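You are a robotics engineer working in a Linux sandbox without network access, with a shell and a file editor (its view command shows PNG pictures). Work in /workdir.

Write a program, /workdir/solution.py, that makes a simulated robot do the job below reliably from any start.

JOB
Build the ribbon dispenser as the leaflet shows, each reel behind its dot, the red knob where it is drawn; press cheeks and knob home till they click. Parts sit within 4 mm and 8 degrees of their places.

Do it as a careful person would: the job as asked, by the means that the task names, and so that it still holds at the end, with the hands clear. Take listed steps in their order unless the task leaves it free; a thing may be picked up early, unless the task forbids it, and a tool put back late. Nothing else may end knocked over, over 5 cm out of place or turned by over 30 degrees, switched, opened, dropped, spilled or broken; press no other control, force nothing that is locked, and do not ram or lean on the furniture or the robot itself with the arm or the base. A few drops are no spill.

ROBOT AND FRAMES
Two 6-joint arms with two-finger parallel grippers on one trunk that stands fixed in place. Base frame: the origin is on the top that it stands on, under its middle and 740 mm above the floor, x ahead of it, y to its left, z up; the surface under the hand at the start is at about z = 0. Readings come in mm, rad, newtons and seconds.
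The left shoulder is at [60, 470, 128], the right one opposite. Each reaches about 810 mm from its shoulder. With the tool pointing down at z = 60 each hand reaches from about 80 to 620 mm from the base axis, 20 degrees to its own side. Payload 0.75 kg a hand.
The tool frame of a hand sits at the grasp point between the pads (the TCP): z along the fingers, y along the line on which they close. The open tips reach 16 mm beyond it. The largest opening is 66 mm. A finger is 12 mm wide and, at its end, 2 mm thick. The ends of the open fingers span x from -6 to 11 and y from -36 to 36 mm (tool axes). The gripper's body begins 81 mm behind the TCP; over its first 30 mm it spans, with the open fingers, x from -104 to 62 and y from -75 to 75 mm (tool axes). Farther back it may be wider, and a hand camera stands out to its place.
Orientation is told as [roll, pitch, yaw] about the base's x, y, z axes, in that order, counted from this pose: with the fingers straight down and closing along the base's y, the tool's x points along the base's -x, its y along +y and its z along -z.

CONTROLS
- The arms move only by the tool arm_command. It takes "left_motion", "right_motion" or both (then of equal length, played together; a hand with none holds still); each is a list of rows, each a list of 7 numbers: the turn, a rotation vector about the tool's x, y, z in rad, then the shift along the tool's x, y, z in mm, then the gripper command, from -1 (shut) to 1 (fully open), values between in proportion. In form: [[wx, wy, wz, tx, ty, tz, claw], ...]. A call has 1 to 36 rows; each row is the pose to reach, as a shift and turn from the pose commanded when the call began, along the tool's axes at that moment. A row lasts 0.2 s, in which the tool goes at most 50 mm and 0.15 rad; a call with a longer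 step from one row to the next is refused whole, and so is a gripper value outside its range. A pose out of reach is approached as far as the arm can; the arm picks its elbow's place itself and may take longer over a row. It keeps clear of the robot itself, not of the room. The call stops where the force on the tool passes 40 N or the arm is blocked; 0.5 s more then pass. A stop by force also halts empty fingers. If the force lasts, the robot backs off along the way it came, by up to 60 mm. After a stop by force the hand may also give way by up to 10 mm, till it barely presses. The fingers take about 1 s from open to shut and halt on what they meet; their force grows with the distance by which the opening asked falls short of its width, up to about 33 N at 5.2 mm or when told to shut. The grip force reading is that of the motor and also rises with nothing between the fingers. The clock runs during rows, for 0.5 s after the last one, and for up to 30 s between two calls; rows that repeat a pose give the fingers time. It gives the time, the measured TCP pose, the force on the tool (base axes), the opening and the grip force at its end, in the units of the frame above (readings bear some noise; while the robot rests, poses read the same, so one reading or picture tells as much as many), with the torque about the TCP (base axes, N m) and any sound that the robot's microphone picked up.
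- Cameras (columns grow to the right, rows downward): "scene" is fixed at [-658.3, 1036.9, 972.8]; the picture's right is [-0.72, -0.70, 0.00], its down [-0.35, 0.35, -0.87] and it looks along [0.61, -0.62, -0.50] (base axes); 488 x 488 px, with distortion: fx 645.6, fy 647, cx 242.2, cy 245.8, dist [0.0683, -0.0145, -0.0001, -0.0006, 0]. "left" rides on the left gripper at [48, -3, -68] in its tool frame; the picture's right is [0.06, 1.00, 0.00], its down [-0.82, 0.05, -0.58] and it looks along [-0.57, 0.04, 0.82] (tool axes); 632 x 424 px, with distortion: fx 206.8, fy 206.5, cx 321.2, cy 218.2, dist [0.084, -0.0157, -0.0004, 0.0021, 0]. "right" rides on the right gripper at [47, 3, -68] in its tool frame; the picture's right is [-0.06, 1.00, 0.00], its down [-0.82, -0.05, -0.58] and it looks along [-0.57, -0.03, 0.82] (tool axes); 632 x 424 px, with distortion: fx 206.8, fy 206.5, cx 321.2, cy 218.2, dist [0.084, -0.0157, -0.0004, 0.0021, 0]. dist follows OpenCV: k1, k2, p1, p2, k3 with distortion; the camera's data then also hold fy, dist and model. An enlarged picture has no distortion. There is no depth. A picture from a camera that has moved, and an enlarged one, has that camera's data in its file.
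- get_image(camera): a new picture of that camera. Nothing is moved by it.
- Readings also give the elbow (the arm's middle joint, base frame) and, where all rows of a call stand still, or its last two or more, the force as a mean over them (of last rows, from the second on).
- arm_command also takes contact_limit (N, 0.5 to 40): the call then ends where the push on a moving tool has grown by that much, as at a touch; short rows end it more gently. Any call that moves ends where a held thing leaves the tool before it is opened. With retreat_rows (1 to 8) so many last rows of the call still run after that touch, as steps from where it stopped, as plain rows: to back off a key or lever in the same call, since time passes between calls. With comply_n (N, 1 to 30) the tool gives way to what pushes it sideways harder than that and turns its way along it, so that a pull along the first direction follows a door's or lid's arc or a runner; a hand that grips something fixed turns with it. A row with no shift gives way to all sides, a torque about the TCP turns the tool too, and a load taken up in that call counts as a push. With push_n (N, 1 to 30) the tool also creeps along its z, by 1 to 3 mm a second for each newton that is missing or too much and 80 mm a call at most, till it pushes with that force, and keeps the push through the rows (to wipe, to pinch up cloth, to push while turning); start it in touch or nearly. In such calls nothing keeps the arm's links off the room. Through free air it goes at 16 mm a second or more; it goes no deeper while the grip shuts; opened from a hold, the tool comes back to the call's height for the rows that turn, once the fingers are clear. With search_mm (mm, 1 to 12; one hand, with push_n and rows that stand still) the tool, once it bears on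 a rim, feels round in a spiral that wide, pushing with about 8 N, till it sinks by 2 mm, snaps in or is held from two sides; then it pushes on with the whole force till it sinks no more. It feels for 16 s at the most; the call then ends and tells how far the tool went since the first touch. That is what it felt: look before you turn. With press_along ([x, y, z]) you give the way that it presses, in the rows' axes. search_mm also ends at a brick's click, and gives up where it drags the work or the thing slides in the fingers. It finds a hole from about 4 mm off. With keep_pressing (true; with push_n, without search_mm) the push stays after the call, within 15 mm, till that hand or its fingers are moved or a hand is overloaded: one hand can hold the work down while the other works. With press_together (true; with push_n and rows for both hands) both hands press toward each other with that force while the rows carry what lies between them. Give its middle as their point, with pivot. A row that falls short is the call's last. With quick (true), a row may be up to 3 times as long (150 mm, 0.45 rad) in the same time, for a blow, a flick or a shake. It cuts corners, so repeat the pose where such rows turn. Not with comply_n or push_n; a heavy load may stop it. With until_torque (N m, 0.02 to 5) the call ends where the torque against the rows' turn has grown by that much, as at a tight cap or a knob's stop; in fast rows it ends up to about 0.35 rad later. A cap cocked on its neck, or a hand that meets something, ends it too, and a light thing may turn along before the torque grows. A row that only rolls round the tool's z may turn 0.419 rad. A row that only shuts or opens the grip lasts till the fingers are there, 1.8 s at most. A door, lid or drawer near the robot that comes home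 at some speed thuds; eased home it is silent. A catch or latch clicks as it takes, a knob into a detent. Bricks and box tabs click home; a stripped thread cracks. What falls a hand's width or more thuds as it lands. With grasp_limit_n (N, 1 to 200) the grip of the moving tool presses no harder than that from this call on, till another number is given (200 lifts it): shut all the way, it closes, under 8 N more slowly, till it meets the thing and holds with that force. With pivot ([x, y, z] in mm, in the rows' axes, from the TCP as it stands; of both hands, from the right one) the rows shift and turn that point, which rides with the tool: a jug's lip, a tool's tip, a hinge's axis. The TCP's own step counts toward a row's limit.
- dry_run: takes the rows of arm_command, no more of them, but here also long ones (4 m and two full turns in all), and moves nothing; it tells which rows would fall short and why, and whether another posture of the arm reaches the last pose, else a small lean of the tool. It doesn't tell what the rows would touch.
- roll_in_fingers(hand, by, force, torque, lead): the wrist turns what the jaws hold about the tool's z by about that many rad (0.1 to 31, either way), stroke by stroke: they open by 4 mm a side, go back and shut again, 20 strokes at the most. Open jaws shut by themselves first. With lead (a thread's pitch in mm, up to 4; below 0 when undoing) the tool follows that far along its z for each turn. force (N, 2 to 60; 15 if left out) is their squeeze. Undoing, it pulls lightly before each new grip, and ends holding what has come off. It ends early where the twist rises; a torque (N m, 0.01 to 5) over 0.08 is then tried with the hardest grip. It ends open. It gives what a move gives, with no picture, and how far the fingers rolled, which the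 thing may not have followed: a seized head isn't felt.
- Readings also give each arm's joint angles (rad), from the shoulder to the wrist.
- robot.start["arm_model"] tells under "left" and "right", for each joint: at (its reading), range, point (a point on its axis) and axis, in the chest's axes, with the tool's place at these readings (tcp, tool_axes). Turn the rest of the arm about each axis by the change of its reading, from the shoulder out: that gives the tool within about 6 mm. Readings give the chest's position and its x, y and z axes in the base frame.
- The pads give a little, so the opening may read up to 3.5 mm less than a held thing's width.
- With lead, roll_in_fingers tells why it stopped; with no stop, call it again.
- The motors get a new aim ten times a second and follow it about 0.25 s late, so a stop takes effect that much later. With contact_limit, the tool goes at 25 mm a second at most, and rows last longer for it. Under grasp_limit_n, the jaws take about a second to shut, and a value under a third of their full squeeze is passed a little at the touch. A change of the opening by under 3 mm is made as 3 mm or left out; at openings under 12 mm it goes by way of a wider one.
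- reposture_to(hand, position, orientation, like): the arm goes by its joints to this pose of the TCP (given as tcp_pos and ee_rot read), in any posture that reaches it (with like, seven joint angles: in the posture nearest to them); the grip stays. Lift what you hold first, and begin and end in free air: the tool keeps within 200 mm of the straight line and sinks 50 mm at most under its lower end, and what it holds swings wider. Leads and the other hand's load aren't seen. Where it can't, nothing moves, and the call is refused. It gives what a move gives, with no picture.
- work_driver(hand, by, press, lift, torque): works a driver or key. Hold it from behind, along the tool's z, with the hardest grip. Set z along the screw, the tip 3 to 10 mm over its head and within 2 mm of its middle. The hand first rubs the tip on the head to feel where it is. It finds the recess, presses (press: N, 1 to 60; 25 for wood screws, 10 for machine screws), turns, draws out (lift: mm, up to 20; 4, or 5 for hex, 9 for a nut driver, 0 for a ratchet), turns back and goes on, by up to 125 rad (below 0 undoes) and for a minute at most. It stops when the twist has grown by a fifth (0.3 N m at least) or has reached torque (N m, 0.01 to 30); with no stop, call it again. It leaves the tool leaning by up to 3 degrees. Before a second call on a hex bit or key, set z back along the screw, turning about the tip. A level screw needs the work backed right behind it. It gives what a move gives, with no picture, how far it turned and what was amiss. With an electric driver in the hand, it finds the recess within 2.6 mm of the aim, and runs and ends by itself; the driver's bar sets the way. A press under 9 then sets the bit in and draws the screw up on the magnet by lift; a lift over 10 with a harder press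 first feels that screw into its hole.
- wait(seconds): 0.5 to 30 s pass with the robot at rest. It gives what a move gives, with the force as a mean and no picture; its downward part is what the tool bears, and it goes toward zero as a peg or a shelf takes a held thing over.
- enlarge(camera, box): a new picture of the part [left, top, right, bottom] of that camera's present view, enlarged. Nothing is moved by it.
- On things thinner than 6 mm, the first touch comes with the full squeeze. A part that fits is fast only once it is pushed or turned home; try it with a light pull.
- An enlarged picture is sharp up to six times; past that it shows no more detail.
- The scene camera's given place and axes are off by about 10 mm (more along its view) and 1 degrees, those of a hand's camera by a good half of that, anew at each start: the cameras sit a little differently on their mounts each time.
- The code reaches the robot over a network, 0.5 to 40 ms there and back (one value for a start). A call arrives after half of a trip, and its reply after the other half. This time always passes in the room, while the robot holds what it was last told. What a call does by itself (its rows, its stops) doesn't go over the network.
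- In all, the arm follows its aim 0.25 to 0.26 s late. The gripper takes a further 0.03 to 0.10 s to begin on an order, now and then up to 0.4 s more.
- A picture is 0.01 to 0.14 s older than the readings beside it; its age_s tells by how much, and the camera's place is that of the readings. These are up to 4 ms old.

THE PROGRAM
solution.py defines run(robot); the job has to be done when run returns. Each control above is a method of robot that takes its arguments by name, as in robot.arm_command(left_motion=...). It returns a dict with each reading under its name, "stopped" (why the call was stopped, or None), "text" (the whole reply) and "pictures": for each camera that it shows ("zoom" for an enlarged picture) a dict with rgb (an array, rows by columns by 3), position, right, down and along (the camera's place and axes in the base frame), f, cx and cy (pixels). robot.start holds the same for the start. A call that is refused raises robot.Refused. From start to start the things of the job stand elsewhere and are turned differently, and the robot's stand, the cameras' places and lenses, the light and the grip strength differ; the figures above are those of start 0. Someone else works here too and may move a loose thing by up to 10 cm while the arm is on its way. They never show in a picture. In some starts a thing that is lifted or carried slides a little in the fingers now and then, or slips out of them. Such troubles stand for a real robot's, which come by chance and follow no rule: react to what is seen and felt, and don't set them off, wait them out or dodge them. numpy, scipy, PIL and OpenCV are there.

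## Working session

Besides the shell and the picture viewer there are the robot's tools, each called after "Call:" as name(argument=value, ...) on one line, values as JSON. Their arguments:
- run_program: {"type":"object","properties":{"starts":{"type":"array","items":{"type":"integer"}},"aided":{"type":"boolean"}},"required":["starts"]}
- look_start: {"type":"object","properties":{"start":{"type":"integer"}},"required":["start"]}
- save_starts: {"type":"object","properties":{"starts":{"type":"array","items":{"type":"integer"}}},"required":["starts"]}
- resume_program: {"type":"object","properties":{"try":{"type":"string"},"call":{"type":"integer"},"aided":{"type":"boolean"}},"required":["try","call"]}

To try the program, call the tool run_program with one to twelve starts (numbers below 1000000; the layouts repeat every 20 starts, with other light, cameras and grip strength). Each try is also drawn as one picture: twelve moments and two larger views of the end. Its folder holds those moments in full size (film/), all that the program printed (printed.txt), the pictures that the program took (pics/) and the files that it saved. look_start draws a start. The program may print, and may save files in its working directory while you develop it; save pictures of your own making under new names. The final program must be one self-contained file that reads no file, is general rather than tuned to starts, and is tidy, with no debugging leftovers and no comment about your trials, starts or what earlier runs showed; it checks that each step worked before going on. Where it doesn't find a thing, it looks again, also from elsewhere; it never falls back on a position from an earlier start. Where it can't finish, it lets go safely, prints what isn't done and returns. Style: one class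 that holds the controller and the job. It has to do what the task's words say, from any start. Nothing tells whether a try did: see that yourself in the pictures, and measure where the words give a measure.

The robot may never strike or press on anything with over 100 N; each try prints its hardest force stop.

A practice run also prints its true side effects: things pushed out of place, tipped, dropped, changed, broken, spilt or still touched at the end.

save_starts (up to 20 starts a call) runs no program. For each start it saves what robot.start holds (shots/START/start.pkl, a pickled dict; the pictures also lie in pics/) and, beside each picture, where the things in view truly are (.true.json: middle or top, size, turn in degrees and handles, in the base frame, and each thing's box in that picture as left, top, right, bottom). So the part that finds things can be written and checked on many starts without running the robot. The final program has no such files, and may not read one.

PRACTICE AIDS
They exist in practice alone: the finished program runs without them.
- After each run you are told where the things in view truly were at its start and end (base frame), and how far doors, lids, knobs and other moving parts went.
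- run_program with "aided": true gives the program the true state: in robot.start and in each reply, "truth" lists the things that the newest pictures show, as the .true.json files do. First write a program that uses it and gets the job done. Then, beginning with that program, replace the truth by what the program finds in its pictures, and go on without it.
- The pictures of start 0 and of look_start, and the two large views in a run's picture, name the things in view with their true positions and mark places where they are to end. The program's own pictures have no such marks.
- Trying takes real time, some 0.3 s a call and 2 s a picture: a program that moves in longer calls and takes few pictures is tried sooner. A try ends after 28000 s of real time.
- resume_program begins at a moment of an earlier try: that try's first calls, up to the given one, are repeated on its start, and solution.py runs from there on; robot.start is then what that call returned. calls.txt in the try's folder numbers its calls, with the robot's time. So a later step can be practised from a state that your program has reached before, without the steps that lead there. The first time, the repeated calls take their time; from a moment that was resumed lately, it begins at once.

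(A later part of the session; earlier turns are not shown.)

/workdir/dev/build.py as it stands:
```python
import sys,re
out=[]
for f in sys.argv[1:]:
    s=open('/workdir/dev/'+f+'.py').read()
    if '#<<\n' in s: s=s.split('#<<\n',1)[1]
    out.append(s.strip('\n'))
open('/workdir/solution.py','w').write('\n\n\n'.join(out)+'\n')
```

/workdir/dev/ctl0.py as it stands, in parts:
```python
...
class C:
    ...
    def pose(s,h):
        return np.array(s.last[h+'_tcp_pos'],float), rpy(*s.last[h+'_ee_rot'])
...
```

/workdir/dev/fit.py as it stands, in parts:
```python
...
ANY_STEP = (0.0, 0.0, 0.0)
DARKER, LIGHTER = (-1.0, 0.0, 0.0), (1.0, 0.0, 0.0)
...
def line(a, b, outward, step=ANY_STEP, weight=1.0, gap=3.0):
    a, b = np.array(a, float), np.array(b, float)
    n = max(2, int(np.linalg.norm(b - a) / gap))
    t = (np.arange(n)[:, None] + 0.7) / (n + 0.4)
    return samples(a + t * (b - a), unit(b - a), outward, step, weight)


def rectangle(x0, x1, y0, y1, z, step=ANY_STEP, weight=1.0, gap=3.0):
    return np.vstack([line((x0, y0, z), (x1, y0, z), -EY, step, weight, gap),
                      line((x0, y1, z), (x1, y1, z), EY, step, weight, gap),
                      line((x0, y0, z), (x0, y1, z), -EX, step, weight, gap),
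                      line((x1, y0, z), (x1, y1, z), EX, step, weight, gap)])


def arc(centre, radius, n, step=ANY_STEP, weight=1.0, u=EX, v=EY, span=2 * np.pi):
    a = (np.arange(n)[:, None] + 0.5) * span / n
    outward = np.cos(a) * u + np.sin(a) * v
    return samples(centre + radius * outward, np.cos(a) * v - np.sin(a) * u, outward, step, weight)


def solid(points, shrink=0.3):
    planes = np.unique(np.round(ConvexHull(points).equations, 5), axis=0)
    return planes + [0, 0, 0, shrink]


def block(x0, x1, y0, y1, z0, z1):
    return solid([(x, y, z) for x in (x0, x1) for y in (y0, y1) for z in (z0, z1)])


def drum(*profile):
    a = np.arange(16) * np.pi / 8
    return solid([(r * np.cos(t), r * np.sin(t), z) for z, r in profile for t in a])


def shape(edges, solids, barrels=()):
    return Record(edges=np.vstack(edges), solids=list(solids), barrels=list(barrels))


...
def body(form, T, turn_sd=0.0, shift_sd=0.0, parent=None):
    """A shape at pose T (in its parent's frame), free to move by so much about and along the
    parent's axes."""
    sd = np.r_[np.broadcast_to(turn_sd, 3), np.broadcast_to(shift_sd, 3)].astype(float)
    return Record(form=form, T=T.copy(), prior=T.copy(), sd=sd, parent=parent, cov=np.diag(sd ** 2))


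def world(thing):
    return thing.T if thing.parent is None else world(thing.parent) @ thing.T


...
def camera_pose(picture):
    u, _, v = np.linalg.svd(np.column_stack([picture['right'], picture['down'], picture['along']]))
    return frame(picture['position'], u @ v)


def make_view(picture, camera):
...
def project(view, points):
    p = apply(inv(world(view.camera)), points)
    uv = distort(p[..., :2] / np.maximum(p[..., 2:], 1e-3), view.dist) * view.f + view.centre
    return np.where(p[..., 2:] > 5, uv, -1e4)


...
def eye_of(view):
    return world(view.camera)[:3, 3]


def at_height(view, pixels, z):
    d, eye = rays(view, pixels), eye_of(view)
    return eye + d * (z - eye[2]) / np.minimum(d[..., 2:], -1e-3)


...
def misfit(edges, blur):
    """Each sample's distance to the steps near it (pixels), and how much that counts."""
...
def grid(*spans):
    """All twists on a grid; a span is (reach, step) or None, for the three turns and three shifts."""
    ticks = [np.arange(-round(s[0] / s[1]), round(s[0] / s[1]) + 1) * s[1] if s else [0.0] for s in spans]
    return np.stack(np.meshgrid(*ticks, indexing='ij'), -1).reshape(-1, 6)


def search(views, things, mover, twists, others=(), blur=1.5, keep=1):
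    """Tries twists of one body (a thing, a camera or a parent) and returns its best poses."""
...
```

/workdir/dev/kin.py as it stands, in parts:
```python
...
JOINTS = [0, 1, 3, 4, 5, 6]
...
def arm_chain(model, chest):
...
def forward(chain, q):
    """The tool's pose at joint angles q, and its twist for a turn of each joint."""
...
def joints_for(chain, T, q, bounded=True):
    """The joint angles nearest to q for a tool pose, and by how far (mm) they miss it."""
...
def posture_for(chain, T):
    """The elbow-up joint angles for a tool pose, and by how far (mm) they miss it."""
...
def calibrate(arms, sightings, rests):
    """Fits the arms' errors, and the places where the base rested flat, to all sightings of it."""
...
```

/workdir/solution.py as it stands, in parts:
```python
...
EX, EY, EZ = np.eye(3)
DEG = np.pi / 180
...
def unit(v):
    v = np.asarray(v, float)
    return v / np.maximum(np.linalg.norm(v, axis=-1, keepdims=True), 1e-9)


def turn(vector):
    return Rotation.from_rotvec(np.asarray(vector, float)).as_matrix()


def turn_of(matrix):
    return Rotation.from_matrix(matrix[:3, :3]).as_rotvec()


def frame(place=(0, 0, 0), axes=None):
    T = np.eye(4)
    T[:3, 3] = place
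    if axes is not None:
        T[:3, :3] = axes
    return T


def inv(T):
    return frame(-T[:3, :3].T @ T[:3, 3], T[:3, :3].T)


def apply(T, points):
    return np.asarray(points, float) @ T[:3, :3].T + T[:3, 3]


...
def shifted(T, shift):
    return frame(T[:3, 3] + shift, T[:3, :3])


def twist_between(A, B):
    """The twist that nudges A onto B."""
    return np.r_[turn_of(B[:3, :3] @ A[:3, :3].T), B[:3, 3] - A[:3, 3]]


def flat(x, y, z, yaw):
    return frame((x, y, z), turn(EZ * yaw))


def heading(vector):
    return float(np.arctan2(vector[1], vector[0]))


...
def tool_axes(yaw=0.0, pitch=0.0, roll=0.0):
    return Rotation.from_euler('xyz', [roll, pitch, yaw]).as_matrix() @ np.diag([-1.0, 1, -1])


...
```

View /workdir/pics/m.png

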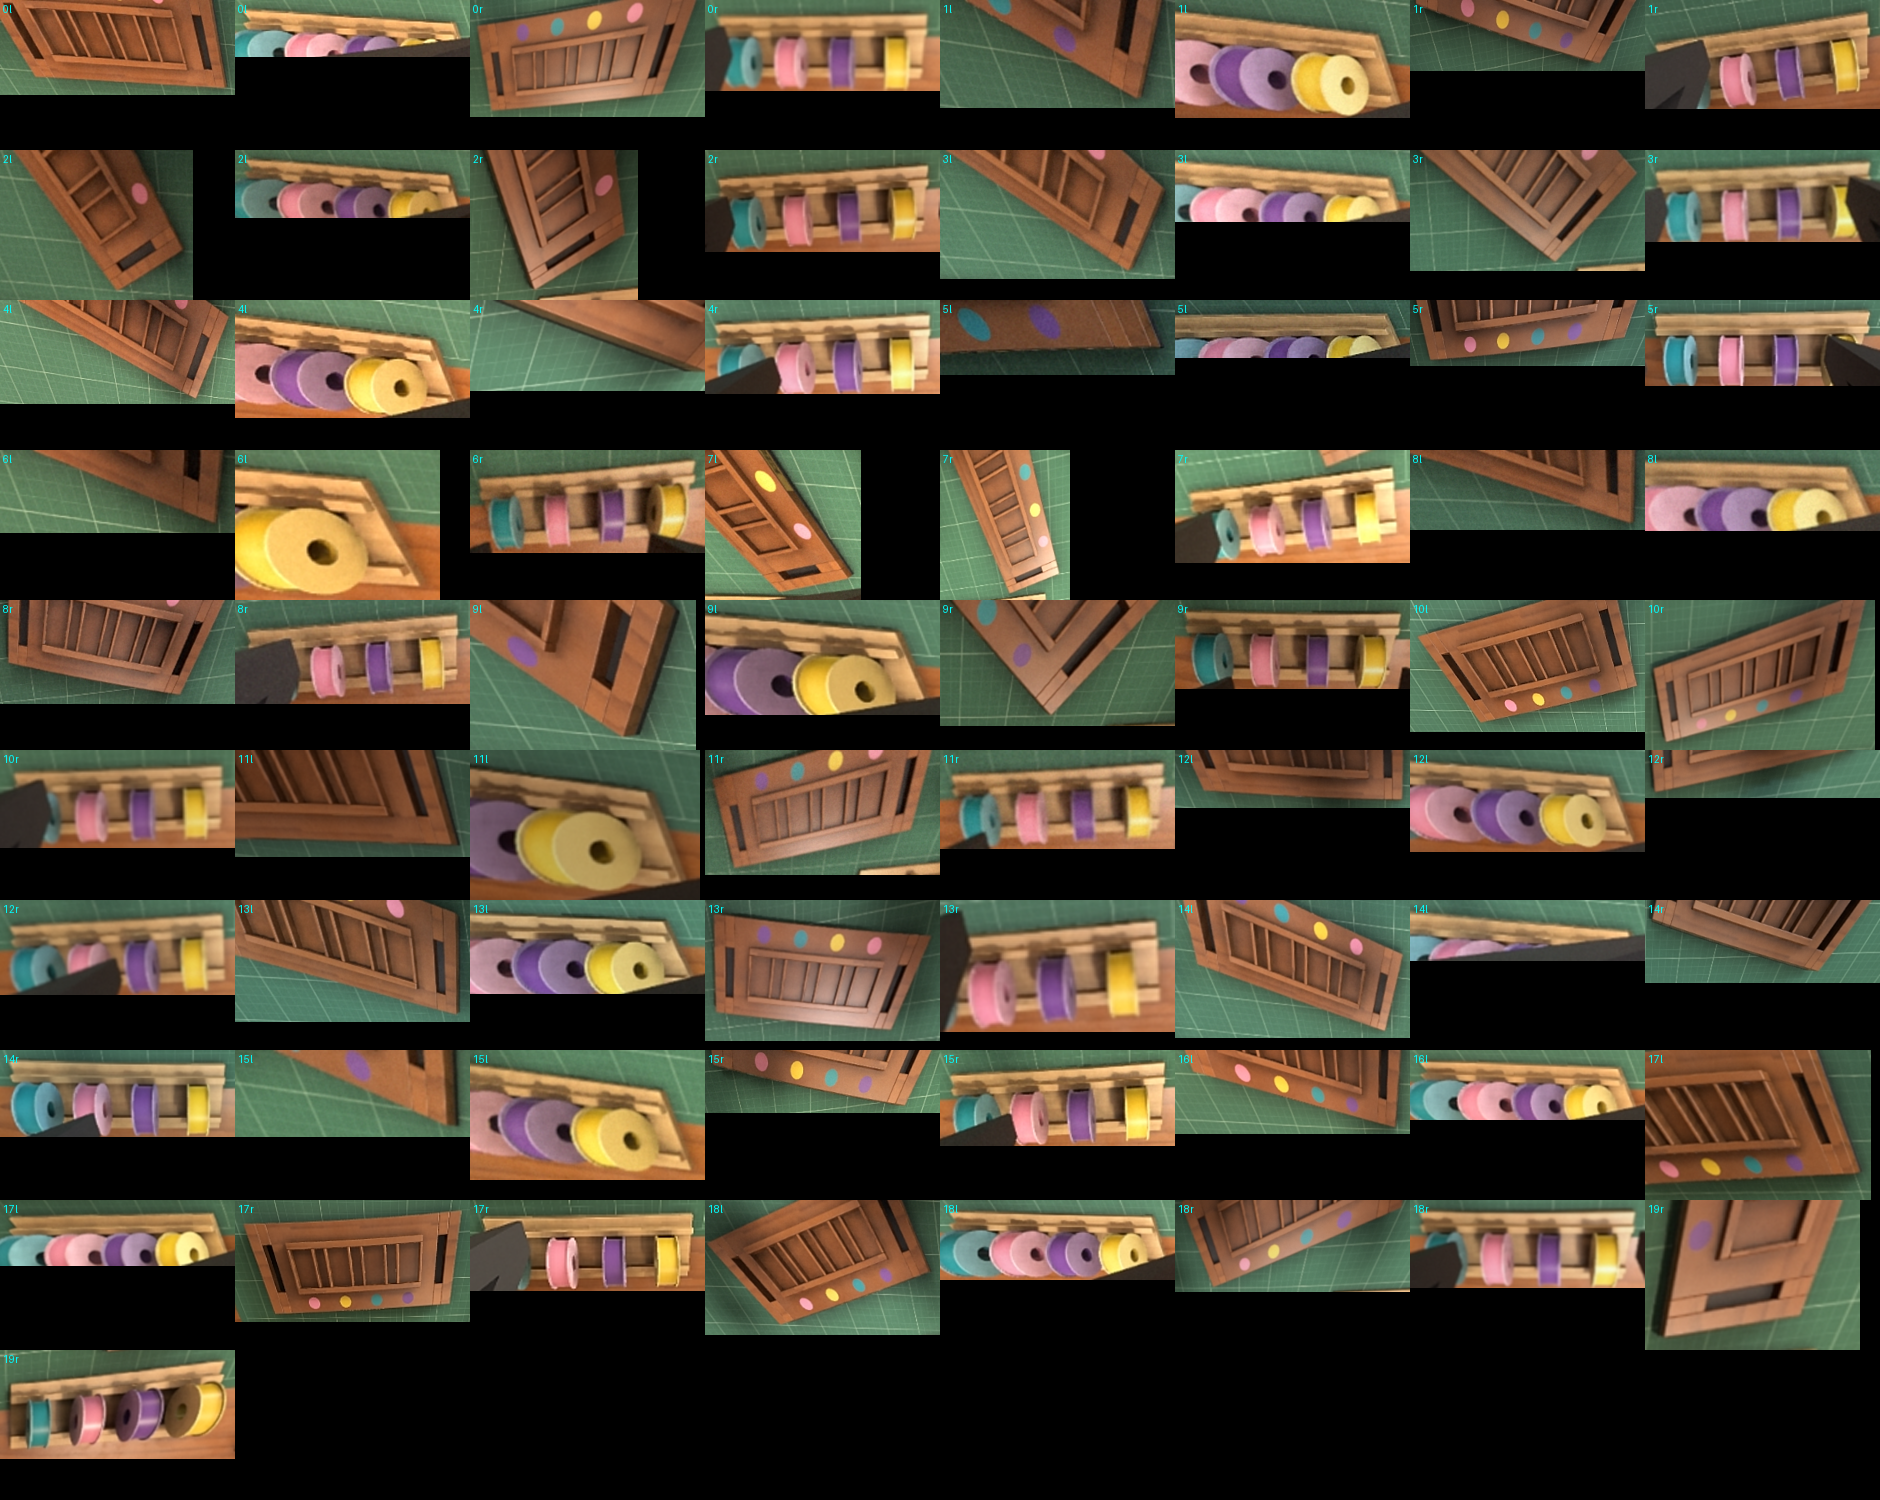

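```bash
cd /workdir; cat > dev/shapes.py <<'E'
from fit import *
#<<
# ---------------------------------------------------------------- the parts
# The base's frame lies in the middle of its underside, x towards the knob's end, the dots at -y.

COLOURS = ('pink', 'yellow', 'teal', 'purple')
DECK, RAIL_TOP, MIDLINE, SLOT_X, SLOT_FLOOR = 20.2, 28.0, 3.5, 102.0, 8.0
POCKET_X = (-63.0, -21.0, 21.0, 63.0)
DOTS = np.array([(x, -36.3, DECK) for x in POCKET_X])
HOLE_HEIGHT, REEL_RADIUS, ROD_LENGTH, HEAD_LENGTH, KNOB_LENGTH = 40.0, 28.0, 228.0, 20.0, 21.0


def base_shape():
    edges = [rectangle(-120, 120, -48.5, 48.5, DECK, (-1, -1, 0), gap=4)]
    solids = [block(-120, 120, -48.5, 48.5, 0, DECK)]
    for side in (-1, 1):
        edges.append(rectangle(side * SLOT_X - 5.4, side * SLOT_X + 5.4, -21.8, 28.8, DECK, LIGHTER, gap=2.6))
        y0, y1 = sorted((MIDLINE + side * 20.6, MIDLINE + side * 26.9))
        edges.append(rectangle(-77.9, 77.9, y0, y1, RAIL_TOP, weight=0.4, gap=4.4))
        solids.append(block(-77.9, 77.9, y0, y1, 20, RAIL_TOP))
    for dot, step in zip(DOTS, [(-0.5, -1, 0), (-1, 0, -1), (0, 1, 1), (0, 0, 1)]):
        edges.append(arc(dot, 7.5, 20, step, 1.5))
        for side in (-1, 1):
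            x0, x1 = sorted((dot[0] + side * 12.3, dot[0] + side * 15.1))
            edges += [line((x0, -13.5, RAIL_TOP), (x0, 20.5, RAIL_TOP), -EX, DARKER, 0.3, 4.4),
                      line((x1, -13.5, RAIL_TOP), (x1, 20.5, RAIL_TOP), EX, DARKER, 0.3, 4.4)]
            solids.append(block(x0, x1, -17, 24, 20, RAIL_TOP))
    return shape(edges, solids)


def cheek_shape():
    """Upright on its foot, its faces across x."""
    a = np.linspace(0, np.pi, 9)
    rim = [(25, 0)] + list(zip(25 * np.cos(a), 39 + 22 * np.sin(a))) + [(-25, 0), (25, 0)]
    edges = []
    for x in (-5.0, 5.0):
        edges.append(arc(np.array([x, 0, HOLE_HEIGHT]), 5.4, 14, u=EY, v=EZ))
        edges += [line((x, *p), (x, *q), (x / 5, q[1] - p[1], p[0] - q[0]), gap=2.4) for p, q in zip(rim, rim[1:])]
    edges += [line((-5, y, 0), (5, y, 0), -EZ, gap=1.2) for y in (-25, 25)]
    return shape(edges, [solid([(x, *p) for x in (-5, 5) for p in rim])])


def reel_shape():
    """About its middle, its axis along z."""
    edges = [arc(EZ * side * z, r, n) for side in (-1, 1) for z, r, n in ((11, 28, 48), (9.35, 28, 48), (11, 8.6, 18))]
    solids = [drum((-11, 25.5), (11, 25.5)), drum((-11, 28), (-9.35, 28)), drum((11, 28), (9.35, 28))]
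    return shape(edges, solids, [(-8, 8, 25.5, ANY_STEP, 1)])


def knob_shape():
    """Its mouth at the origin, its closed end towards z."""
    edges = [arc(0 * EZ, 12, 28), arc(16.5 * EZ, 12, 28), arc(KNOB_LENGTH * EZ, 9, 24)]
    return shape(edges, [drum((0, 12), (16.5, 12), (KNOB_LENGTH, 9))], [(1, 15, 12, ANY_STEP, 1)])


def rod_shape():
    """The shoulder of its head at the origin, its tip towards z."""
    edges = [arc(0 * EZ, 11, 28), arc((2 - HEAD_LENGTH) * EZ, 11, 28), arc(-HEAD_LENGTH * EZ, 9, 24),
             arc(ROD_LENGTH * EZ, 2.5, 10), arc((ROD_LENGTH - 4) * EZ, 5, 12)]
    solids = [drum((0, 11), (2 - HEAD_LENGTH, 11), (-HEAD_LENGTH, 9)),
              drum((0, 5), (ROD_LENGTH - 4, 5), (ROD_LENGTH, 2.5))]
    return shape(edges, solids, [(-16, -1, 11, ANY_STEP, 1), (2, ROD_LENGTH - 5, 5, ANY_STEP, 0.5)])


def finger_shapes():
    """One finger in tool axes, its pad at y = 0: its outline, and the room that it hides."""
    back, front, outer = np.array([-1.2, 0, 16]), np.array([8.7, 0, 16]), np.array([8.7, 1.5, 16])
    edges = [line(back, front, EZ, LIGHTER, 2, 1.1), line(back, (-14.2, 3.5, -20.8), -EX, LIGHTER, 1, 1.5),
             line(outer, (14.4, 13.3, -11.6), EX + EY, LIGHTER, 1, 1.1)]
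    wedge = [(x, y, 17) for x in (-2, 9.7) for y in (-0.3, 2.5)]
    wedge += [(-28, 4, -60), (26, 0, -60), (-28, 35, -60), (26, 37, -60)]
    knuckle = [(x, y, z) for x in (0, 28) for y in (1, 26) for z in (-36, -70)]
    return shape(edges, []), shape(edges, [solid(wedge, 0), solid(knuckle, 0)])


BASE, CHEEK, REEL, KNOB, ROD = base_shape(), cheek_shape(), reel_shape(), knob_shape(), rod_shape()
FINGER_OUTLINE, FINGER = finger_shapes()


def fingers(form, width, hand):
    return [body(form, np.diag([1.0, side, 1, 1]) @ frame((0, width / 2, 0)), parent=hand) for side in (1, -1)]
E
cat > dev/find.py <<'E'
from shapes import *
from kin import *
#<<
# ---------------------------------------------------------------- finding things by colour

# Hue from, hue to (degrees), least chroma, least and most lightness.
TINTS = {'pink': (332, 385, 14, 40, 100), 'yellow': (70, 112, 36, 45, 100), 'teal': (175, 245, 8, 22, 100),
         'purple': (280, 332, 15, 12, 100), 'red': (12, 42, 42, 15, 75)}


def tinted(lab, name):
    low, high, chroma, dark, light = TINTS[name]
    hue = (np.degrees(np.arctan2(lab[..., 2], lab[..., 1])) - low) % 360
    return ((hue < high - low) & (np.hypot(lab[..., 1], lab[..., 2]) > chroma)
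            & (lab[..., 0] > dark) & (lab[..., 0] <= light))


def patches(view, mask, z, least, most):
    """The middles, at height z, of the mask's patches that show between least and most mm^2."""
    count, _, stats, middles = cv2.connectedComponentsWithStats(mask.astype(np.uint8))
    places = at_height(view, middles[1:], z)
    reach = (places - eye_of(view)) @ world(view.camera)[:3, 2]
    area = stats[1:, cv2.CC_STAT_AREA] * (reach / view.f[0]) ** 2
    keep = (area > least) & (area < most) & (stats[1:, cv2.CC_STAT_AREA] > 5) & (np.hypot(*places[:, :2].T) < 750)
    return places[keep][np.argsort(-area[keep])]


def base_guesses(view):
    """Poses of the base that put its dots on coloured spots of the picture, the best first."""
    spots = [patches(view, tinted(view.lab, name), DECK, 35, 450) for name in COLOURS]
    guesses = []
    for i, j in ((0, 3), (0, 2), (1, 3), (0, 1), (1, 2), (2, 3)):
        for a in spots[i]:
            for b in spots[j]:
                pitch = (b - a) / (j - i)
                if not 31 < np.linalg.norm(pitch) < 54:
                    continue
                hits = sum(np.any(np.linalg.norm(spots[k] - a - (k - i) * pitch, axis=1) < 7) for k in range(4))
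                T = flat(0, 0, 0, heading(pitch))
                T = shifted(T, (a + b) / 2 - apply(T, (DOTS[i] + DOTS[j]) / 2))
                middle, eye = (a + b) / 2, eye_of(view)
                T = shifted(T, (middle - eye) * (42 / np.linalg.norm(pitch) - 1))
                if all(np.linalg.norm(T[:3, 3] - other[:3, 3]) > 25 for _, other in guesses):
                    guesses.append((hits, T))
    return [T for _, T in sorted(guesses, key=lambda guess: -guess[0])]


def fit_base(view, guess, others, slack):
    """The base near a guess, where the camera may be turned by slack (rad) from where it is thought."""
    best = None
    leans = (0.0,) if slack < 2 * DEG else (0.0, -slack, slack)
    for lean in leans:
        base = body(BASE, guess, slack + np.array([0, 0, 3 * DEG]), (15, 15, 1 + 250 * slack))
        base.T = guess @ frame(DOTS[0]) @ frame(axes=turn(EX * lean)) @ frame(-DOTS[0])
        fit([view], [base], others, (4, 2.5, 1.5, 0.7, 0.35))
        if best is None or base.match > best.match:
            best = base
        if best.match > 0.85:
            break
    return best
E
cat > dev/ctl.py <<'E'
from find import *
#<<
# ---------------------------------------------------------------- the robot and the job

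FRICTION = np.array([3.5, 10, 7, 3, 2, 3.5]) / 1000       # rad by which each joint trails its aim
SIGHT = unit([-0.14, 0, 1])                               # the clearest line of sight, in tool axes
HAND_POINTS = np.array([(x, y, z) for x, z in ((62, -81), (62, -111), (-35, -81)) for y in (-75, 75)]
                       + [(-104, y, z) for y in (-25, 25) for z in (-100, -150)] + [(0, 0, -200)], float)
TRUNK_ROOM, CARRY_HEIGHT, OPEN = 120.0, 140.0, 66.0


class Setback(Exception):
    """A step did not go as it should."""


def read_pose(reply, name):
    return frame(reply[name + '_tcp_pos'], tool_axes(*reply[name + '_ee_rot'][::-1]))


class Dispenser:
    """Drives both arms and builds the ribbon dispenser."""

    def __init__(self, robot):
        self.robot = robot
        start = robot.start
        chest = frame(start['chest position'], np.array(start['chest axes']).T)
        self.arms = []
        for name, side in (('left', 1), ('right', -1)):
            chain, read = arm_chain(start['arm_model'][name], chest), read_pose(start, name)
            mount = inv(read) @ camera_pose(start['pictures'][name])
            self.arms.append(Record(name=name, side=side, chain=chain, true=chain, errors=np.zeros(18), aim=read,
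                                    bias=np.zeros(6), opening=OPEN, mount=mount, lens=mount, held=None,
                                    wide=make_view(start['pictures'][name], None)))
        self.left, self.right = self.arms
        self.sounds = []
        self.note(start)
        self.sightings, self.rests = [], []
        self.base = None
        self.fitted = []

    # ------------------------------------------------------------ moving

    def note(self, reply):
        for arm in self.arms:
            angles = np.array(reply[arm.name + '_joint angles'])[JOINTS]
            arm.q = joints_for(arm.chain, read_pose(reply, arm.name), angles, bounded=False)[0]
            arm.width = reply[arm.name + '_width']
            arm.force = np.array(reply[arm.name + '_ft_force'], float)
        self.sounds += [line for line in reply['text'].lower().splitlines() if 'sound' in line or 'heard' in line]
        self.reply = reply

    def hand(self, arm):
        return forward(arm.true, arm.q)[0]

    def play(self, *courses, **options):
        """Plays (arm, joint aims) courses of equal length. Returns whether they ran to their end."""
        for first in range(0, len(courses[0][1]), 36):
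            motions = {}
            for arm, course in courses:
                back, rows = inv(arm.aim), []
                for q in course[first:first + 36]:
                    arm.aim = forward(arm.chain, q)[0]
                    step = back @ arm.aim
                    rows.append([*turn_of(step).tolist(), *step[:3, 3].tolist(), arm.opening / 33 - 1])
                motions[arm.name + '_motion'] = rows
            self.note(self.robot.arm_command(**motions, **options))
            short = 'out of reach' in self.reply['text']
            if self.reply['stopped'] or short:
                for arm, _ in courses:
                    arm.aim = read_pose(self.reply, arm.name)
                return False
        return True

    def follow(self, arm, path, rest=2, **options):
        """Leads the arm along joint angles, aiming past each by the joints' friction."""
        course, sense, turned = [], np.zeros(6), arm.q.copy()
        for q in path:
            moved = np.abs(q - turned) > 3e-4
            sense, turned = np.where(moved, np.sign(q - turned), sense), np.where(moved, q, turned)
            course.append(q + arm.bias + 0.7 * FRICTION * sense)
        done = self.play((arm, course + [course[-1]] * rest + [path[-1] + arm.bias]), **options)
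        arm.goal = path[-1]
        return done

    def path(self, arm, q0, q1, step):
        """Joint angles that take the tool along a straight line, step mm a row, easing in and out."""
        a, b = forward(arm.true, q0)[0], forward(arm.true, q1)[0]
        length = max(np.linalg.norm(b[:3, 3] - a[:3, 3]), 330 * np.abs(q1 - q0).max(),
                     330 * np.linalg.norm(twist_between(a, b)[:3]))
        count = int(np.ceil(1.3 * length / step + 0.01))
        t = np.arange(1, count + 1) / count
        path = []
        for share in 0.55 * t + 0.45 * t * t * (3 - 2 * t):
            q = q0 + share * (q1 - q0)
            T = frame(a[:3, 3] + share * (b[:3, 3] - a[:3, 3]), forward(arm.true, q)[0][:3, :3])
            path.append(joints_for(arm.true, T, q)[0])
        return path[:-1] + [q1]

    def move(self, arm, *poses, step=20.0, **options):
        """Moves the tool straight to each pose in turn, in the posture that it has."""
        path = [arm.q]
        for T in poses:
            path += self.path(arm, path[-1], joints_for(arm.true, T, path[-1])[0], step)
        return self.follow(arm, path[1:], **options)

    def travel(self, arm, T, height=CARRY_HEIGHT):
        """Moves the tool up, across and down to a pose."""
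        here, goal = self.hand(arm), posture_for(arm.true, T)[0]
        stops = [goal]
        if np.linalg.norm((T - here)[:2, 3]) > 30 or np.abs(goal - arm.q).max() > 0.4:
            stops = [self.raised(arm, arm.q, height), self.raised(arm, goal, height), goal]
        path = [arm.q]
        for q in stops:
            if np.abs(q - path[-1]).max() > 1e-3 or q is goal:
                path += self.path(arm, path[-1], q, 28.0)
        if not self.follow(arm, path[1:]):
            raise Setback('the %s arm was stopped on its way' % arm.name)

    def raised(self, arm, q, height):
        """Joint angles with the tool lifted to a height, and drawn in as far as that needs."""
        T = forward(arm.true, q)[0]
        if T[2, 3] >= height:
            return q
        inward = unit((arm.true.points[0] - T[:3, 3]) * [1, 1, 0])
        for back in range(0, 90, 10):
            lifted, miss = joints_for(arm.true, shifted(T, (height - T[2, 3]) * EZ + back * inward), q)
            if miss < 1:
                break
        return lifted

    def settle(self, arm, T, within=1.0, tries=6):
        """Corrects the aim till the readings put the tool at a pose. Returns the miss that is left."""
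        goal = joints_for(arm.true, T, arm.q)[0]
        for _ in range(tries):
            if np.abs(arm.goal - goal).max() < 1e-3:
                arm.bias = np.clip(arm.bias + np.clip(goal - arm.q, -0.012, 0.012), -0.04, 0.04)
            if self.miss(arm, T) < within:
                break
            self.follow(arm, self.path(arm, arm.q, goal, 10.0), rest=3)
        return self.miss(arm, T)

    def miss(self, arm, T):
        return float(np.linalg.norm(twist_between(self.hand(arm), T) * [60, 60, 60, 1, 1, 1]))

    def open_to(self, arm, opening, **options):
        arm.opening = float(opening)
        q = joints_for(arm.chain, arm.aim, arm.q, bounded=False)[0]
        self.play((arm, [q] * 2), **options)

    def strain(self, arm, T, floor=12.0):
        """How awkward a tool pose is for an arm: 0 if easy, infinite if it is not to be had."""
        q, miss = posture_for(arm.true, T)
        points = apply(T, HAND_POINTS)
        wrist = points[-1]
        forearm = wrist + 150 * unit((arm.true.points[0] - wrist) * [1, 1, 0])
        room = min(np.hypot(*points[:-1, :2].T).min(), np.hypot(*wrist[:2]) - 45, np.hypot(*forearm[:2]) - 30)
        if miss > 0.5 or room < TRUNK_ROOM or points[:, 2].min() < floor:
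            return np.inf
        return (max(0.0, 1.0 - q[2]) * 3 + max(0.0, 0.6 - abs(q[4])) * 4 + max(0.0, q[4] - 1.6) * 4
                + max(0.0, abs(q[5]) - 2.5) * 3 + max(0.0, TRUNK_ROOM + 25 - room) / 25)

    def park(self, arm):
        T = frame((230, arm.side * 400, 210), tool_axes(0, -10 * DEG))
        if np.linalg.norm((T - self.hand(arm))[:3, 3]) > 40:
            self.travel(arm, T)

    def other(self, arm):
        return self.right if arm is self.left else self.left

    # ------------------------------------------------------------ seeing

    def look(self, arm, points=None, margin=12.0):
        """A picture from the hand's camera, enlarged to the given points and a margin (mm) round them."""
        if points is None:
            picture = self.robot.get_image(camera=arm.name)['pictures'][arm.name]
        else:
            wide = arm.wide
            wide.camera = body(None, self.hand(arm) @ arm.lens)
            around = np.reshape(points, (-1, 1, 3)) + margin * np.vstack([np.eye(3), -np.eye(3)])
            uv = np.clip(project(wide, around.reshape(-1, 3)), 0, wide.size)
            half = wide.size / 2 * np.clip((np.ptp(uv, axis=0) / wide.size).max(), 1 / 6, 0.98)
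            middle = np.clip((uv.min(0) + uv.max(0)) / 2, half, wide.size - half)
            box = np.r_[middle - half, middle + half].tolist()
            picture = self.robot.enlarge(camera=arm.name, box=box)['pictures']['zoom']
        arm.q = joints_for(arm.chain, camera_pose(picture) @ inv(arm.mount), arm.q, bounded=False)[0]
        hand = body(None, self.hand(arm))
        view = make_view(picture, body(None, arm.lens, parent=hand))
        view.arm, view.q, view.hand, view.fingers = arm, arm.q, hand, fingers(FINGER, arm.width, hand)
        return view

    def viewpoint(self, arm, target, distance, axes):
        """The tool pose with these axes from which the camera sees a point well."""
        return frame(np.asarray(target, float) - axes @ (arm.lens[:3, 3] + distance * SIGHT), axes)

    def outward(self, arm, target, swing=0.0, pitch=0.0, roll=0.0):
        """Tool axes that face from the arm's shoulder to a point, swung, pitched and rolled (degrees)."""
        yaw = heading(np.asarray(target) - arm.true.points[0])
        return turn(EZ * yaw) @ turn(EY * -pitch * DEG + EX * roll * DEG) @ tool_axes(swing * DEG)

    def locate_lens(self, arm):
        """Finds where the camera truly sits on the hand, from the open fingers in its picture."""
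        view = self.look(arm, apply(self.hand(arm), [(0, y, z) for y in (-40, 40) for z in (20, -15)]), 8)
        view.camera = body(None, arm.mount, 0.6 * DEG, 6)
        pair = fingers(FINGER_OUTLINE, arm.width, None)
        view.camera.T = search([view], pair, view.camera, grid(None, None, None, (14, 1.5), (12, 1.5), (16, 2)))[0]
        fit([view], pair, blurs=(2, 1, 0.5, 0.25))
        if min(finger.match for finger in pair) < 0.7:
            return False
        arm.lens = view.camera.T
        return True

    def views_of_base(self, arm):
        return sum(s.arm is arm for s in self.sightings)

    def base_points(self):
        return apply(self.base, [(x, y, DECK) for x in (-120, 120) for y in (-48, 48)])

    def on_base(self):
        """The parts that are fitted, as bodies that hide the base."""
        return [body(part.form, self.base @ part.seat) for part in self.fitted]

    def sight_base(self, arm, wide=False):
        """Looks for the base from where the arm is; a good sighting also teaches the arm's errors."""
        count = self.views_of_base(arm)
        slack = (5.0, 3.0, 2.0)[count] * DEG if count < 3 else 0.6 * DEG
        view = self.look(arm, None if wide or self.base is None else self.base_points(), 10 + 500 * slack)
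        guesses = base_guesses(view)[:3]
        if self.base is not None and count >= 3:
            guesses.insert(0, self.base)
        for guess in guesses:
            hiding = view.fingers + [body(part.form, guess @ part.seat) for part in self.fitted]
            base = fit_base(view, guess, hiding, slack)
            if base.match > 0.68 and base.seen > 150:
                break
        else:
            return False
        level = flat(*base.T[:2, 3], 0, heading(base.T[:3, 0]))
        if not self.rests or self.rests[-1] is None:
            self.rests[-1:] = [level]
        elif np.linalg.norm(twist_between(level, self.rests[-1]) * [0, 0, 200, 1, 1, 0]) > 3 + 600 * slack:
            self.rests.append(level)
        relative = inv(view.hand.T) @ base.T
        weight = np.linalg.inv(base.cov + np.diag(np.r_[[0.1 * DEG] * 3, [0.4] * 3] ** 2))
        self.sightings.append(Record(arm=arm, q=view.q, relative=relative, weight=weight,
                                     rest=len(self.rests) - 1, tried=False))
        calibrate(self.arms, self.sightings, self.rests)
        self.base = forward(arm.true, view.q)[0] @ relative
        return True

    def base_touched(self):
        if self.rests[-1] is not None:
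            self.rests.append(None)

    def find_base(self, arm=None):
        """Finds the base: where it was, and else all over the table."""
        if self.base is not None:
            arm = arm or min(self.arms, key=lambda a: np.linalg.norm(a.true.points[0] - self.base[:3, 3]))
            for pitch, swing in ((10, 0), (25, 40), (25, -40), (40, 0)):
                T = self.viewpoint(arm, self.base[:3, 3], 290, self.outward(arm, self.base[:3, 3], swing, pitch))
                if self.strain(arm, T) < np.inf:
                    self.travel(arm, T)
                    if self.sight_base(arm) or self.sight_base(arm, wide=True):
                        return arm
        for x, y, swing in ((250, 60, 0), (250, 220, 0), (300, 60, 50), (220, 100, -50), (380, 200, 0)):
            for arm in self.arms[::-1]:
                target = (x, arm.side * y, 0)
                T = self.viewpoint(arm, target, 350, self.outward(arm, target, swing * arm.side, 15))
                if self.strain(arm, T) < np.inf and not arm.held:
                    self.park(self.other(arm))
                    self.travel(arm, T)
                    if self.sight_base(arm, wide=True):
                        return arm
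        raise Setback('the base is not to be seen')

    def learn_arm(self, arm, wanted=6):
        """Looks at the base from several sides, to learn how far the arm is from its readings."""
        self.park(self.other(arm))
        for distance, swing, pitch, roll in ((270, 0, 15, 0), (250, 60, 15, 15), (220, 90, 0, -15), (250, -60, 15, -15),
                                             (220, -90, 5, 15), (230, 0, 38, 0), (280, 30, 30, 20), (280, -30, 30, -20),
                                             (300, 70, 35, 0), (300, -70, 35, 0), (330, 0, 45, 0)):
            if self.views_of_base(arm) >= wanted:
                break
            middle = self.base[:3, 3] + DECK * EZ
            T = self.viewpoint(arm, middle, distance, self.outward(arm, middle, swing, pitch, roll))
            if self.strain(arm, T) < np.inf:
                self.travel(arm, T)
                if not self.sight_base(arm):
                    self.sight_base(arm, wide=True)

    def get_ready(self):
        for arm in sorted(self.arms, key=lambda a: -a.side * self.hand(a)[1, 3]):
            self.park(arm)
        for arm in self.arms:
            for yaw, x in ((0, 300), (-50, 260), (40, 300), (-90, 240)):
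                self.travel(arm, frame((x, arm.side * 330, 190), tool_axes(arm.side * yaw * DEG)))
                if self.locate_lens(arm):
                    break
        self.learn_arm(self.find_base())
E
cat > dev/devtail.py <<'E'
#<<
import pickle as _pk, time as _time, os as _os, sys as _sys, copy as _copy, traceback as _tb
np.set_printoptions(precision=2,suppress=True,linewidth=220)
_OUT=open('out.txt','w'); _N=[0,0]; _TRUTH=[None]; _J=[None]
def log(*a): print(f'[{_N[0]}]',*a,file=_OUT,flush=True)
def tw(A,B): return twist_between(A,B)*[57.3,57.3,57.3,1,1,1]
def ps(T): return f'({T[0,3]:.1f},{T[1,3]:.1f},{T[2,3]:.1f}) z{np.round(T[:3,2],3)} yaw {heading(T[:3,0])/DEG:.1f}'
class _Rob:
    def __init__(s,r): s.r=r; s.start=r.start; s.Refused=r.Refused
    def __getattr__(s,n):
        f=getattr(s.r,n)
        def g(**k):
            _N[0]+=1; rep=f(**k)
            if rep.get('truth'): _TRUTH[0]=rep['truth']
            ex=[l for l in rep['text'].split('\n') if l.strip() and not l.startswith(('time_s','left_','right_','chest','left joints','right joints'))]
            if n not in('enlarge','get_image') and (ex or rep['stopped']): log('   >>',n,{a:b for a,b in k.items() if 'motion' not in a},rep['stopped'],' | '.join(ex)[:500])
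            return rep
        return g
_fit=fit
def _draw(view,groups,blur):
    im=view.rgb.copy()
    for e in groups:
        if e.view is not view: continue
        pts,gap,tr,sd=misfit(e,blur); uv=project(view,pts)
        for (u,v),t in zip(uv,tr): cv2.circle(im,(int(u*8),int(v*8)),8,(0,255,255) if t>.5 else (255,0,255),-1,cv2.LINE_AA,3)
    return im
def _name(f):
    for n in('BASE','CHEEK','REEL','KNOB','ROD','FINGER_OUTLINE','BOARD'):
        if globals().get(n) is f: return n
    return '?'
def fit(views,things,others=(),blurs=(3.0,1.5,0.7,0.35)):
    g=_fit(views,things,others,blurs); _N[1]+=1
    s=' '.join(f'{_name(t.form)} {t.match:.2f}/{t.seen}' for t in things); who=_sys._getframe(1).f_code.co_name
    if len(blurs)>1 or blurs[0]<1:
        im=np.hstack([_draw(v,g,blurs[-1]) for v in views]); cv2.putText(im,f'{_N[0]} {who} {s}',(4,14),0,.45,(0,255,255),1)
        cv2.imwrite(f'f{_N[0]:04d}_{_N[1]:04d}.jpg',im[...,::-1]); log('   fit',_N[1],who,s)
    return g
_look=Dispenser.look
def _lk(self,arm,*a,**k):
    v=_look(self,arm,*a,**k)
    _pk.dump(dict(rgb=v.rgb,f=v.f,centre=v.centre,dist=v.dist,hand=v.hand.T,lens=arm.lens,width=arm.width,arm=arm.name,q=v.q,truth=_TRUTH[0],base=self.base,who=_sys._getframe(1).f_code.co_name),open(f'v{_N[0]:04d}.pkl','wb'))
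    return v
Dispenser.look=_lk
def _trace(name,show=None):
    f=getattr(Dispenser,name)
    def g(self,*a,**k):
        lab=' '.join(getattr(x,'name','') for x in a if isinstance(x,Record))
        if show is None: log('>',name,lab)
        try: r=f(self,*a,**k)
        except Setback as e: log('  !!',name,lab,e); raise
        if show: log('<',name,lab,show(self,r,*a))
        return r
    setattr(Dispenser,name,g)
def truth(name): return [t for t in (_TRUTH[0] or []) if name in t['name']]
_trace('sight_base',lambda s,r,arm,*a:f'{r} '+(ps(s.base)+f' rest {len(s.rests)} misfit {s.sightings[-1].misfit:.1f} off {arm.errors[:6]/DEG}' if r else ''))
_trace('locate_lens',lambda s,r,arm:f'{r} {tw(arm.mount,arm.lens)}')
E
cat > dev/e2.py <<'E'
#<<
def run(robot):
    j=Dispenser(_Rob(robot)); rng=np.random.default_rng(0)
    j.get_ready()
    for arm in j.arms: j.learn_arm(arm)
    log('misfits',np.array([s.misfit for s in j.sightings]))
    j.park(j.right); arm=j.left
    for P in((240,-10,120),(240,160,120)):
        T=frame(P,tool_axes(0,-10*DEG)); j.travel(arm,T); log('arrive',tw(T,j.hand(arm)))
        for k in range(7):
            e=[]
            for i in range(6):
                j.settle(arm,T,0.01,1); e.append(j.miss(arm,T))
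            log('settle',np.array(e),tw(T,j.hand(arm)),'bias',arm.bias*1000)
            T=shifted(T,rng.uniform(-3,3,3) if k<4 else -4*EZ)
        a=j.hand(arm); j.note(j.robot.wait(seconds=5)); log('creep',tw(a,j.hand(arm)))
    j.open_to(arm,0)
    for P,pitch in(((150,300,40),0),((330,230,40),-30)):
        P=(230,300,40) if pitch==0 else (300,260,40)
        T=frame(P,tool_axes(0,pitch*DEG)); j.travel(arm,T); j.settle(arm,T)
        for z in(22,14,10,5,0,-10,-20,-30,-10,10,30):
            G=shifted(T,(z-40)*EZ); j.move(arm,G,step=5,rest=4)
            J=forward(arm.chain,arm.q)[1]; f=np.r_[j.reply['left_moment'],arm.force/1000]
            log('z',z,tw(G,j.hand(arm)),'F',arm.force,'lead',(arm.goal+arm.bias-arm.q)*1000,'tau',J.T@f)
    j.park(arm)
E
python3 dev/build.py geom kin fit shapes find ctl devtail e2; python3 -c "import ast;ast.parse(open('solution.py').read())"
```

```text
(no output)
```

Call:
run_program(starts=[3])

```text
start 3: the program ran to its end; ended at 326 s after 157 calls; force stops 12, the hardest at 60 N; side effects: none; picture: runs/008_start3/film.png
truly, at the start (base frame, mm): dispenser base middle [235.0, -66.0, 14.0], turned -124.0 degrees; satin reel middle [421.0, -168.0, 36.0], turned 180.0 degrees; satin reel middle [421.0, -56.0, 36.0], turned 180.0 degrees; satin reel middle [421.0, -224.0, 36.0], turned 180.0 degrees; satin reel middle [421.0, -112.0, 36.0], turned 180.0 degrees; dispenser rod middle [382.0, 192.0, 27.0], turned 0.0 degrees; end cheek middle [461.0, 171.0, 39.0], turned -90.0 degrees; end cheek middle [461.0, 96.0, 39.0], turned -90.0 degrees; rod knob middle [463.0, 207.0, 19.0], turned 154.0 degrees; reel rack middle [420.0, -140.0, 8.0], turned -90.0 degrees; parts board middle [428.0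, 191.0, 14.0], turned -90.0 degrees; dispenser leaflet middle [631.0, -3.0, 133.0], turned -92.0 degrees
truly, at the end (base frame, mm): dispenser base middle [235.0, -66.0, 14.0], turned -124.0 degrees; satin reel middle [421.0, -168.0, 36.0], turned 180.0 degrees; satin reel middle [421.0, -56.0, 36.0], turned 180.0 degrees; satin reel middle [421.0, -224.0, 36.0], turned 180.0 degrees; satin reel middle [421.0, -112.0, 36.0], turned 180.0 degrees; dispenser rod middle [382.0, 192.0, 27.0], turned 0.0 degrees; end cheek middle [461.0, 171.0, 39.0], turned -90.0 degrees; end cheek middle [461.0, 96.0, 39.0], turned -90.0 degrees; rod knob middle [463.0, 207.0, 19.0], turned 154.0 degrees; teal t-shirt middle [331.0, 573.0, 36.0], its own corners (two of the hem, then the upper outer ends) [[335.0, 494.0, 5.0], [327.0, 566.0, 5.0], [429.0, 622.0, 5.0], [254.0, 518.0, 5.0]], the middle of its top edge [354.0, 657.0, 9.0], 20% lying open; checked napkin middle [309.0, -584.0, 20.0], its own corners [[237.0, -535.0, 1.0], [278.0, -643.0, 1.0], [277.0, -620.0, 38.0], [365.0, -463.0, 3.0]], 22% lying open; washing tub middle [340.0, 570.0, 35.0], turned 0.0 degrees; parts board middle [428.0, 191.0, 14.0], turned -90.0 degrees; reel rack middle [420.0, -140.0, 8.0], turned -90.0 degrees
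```

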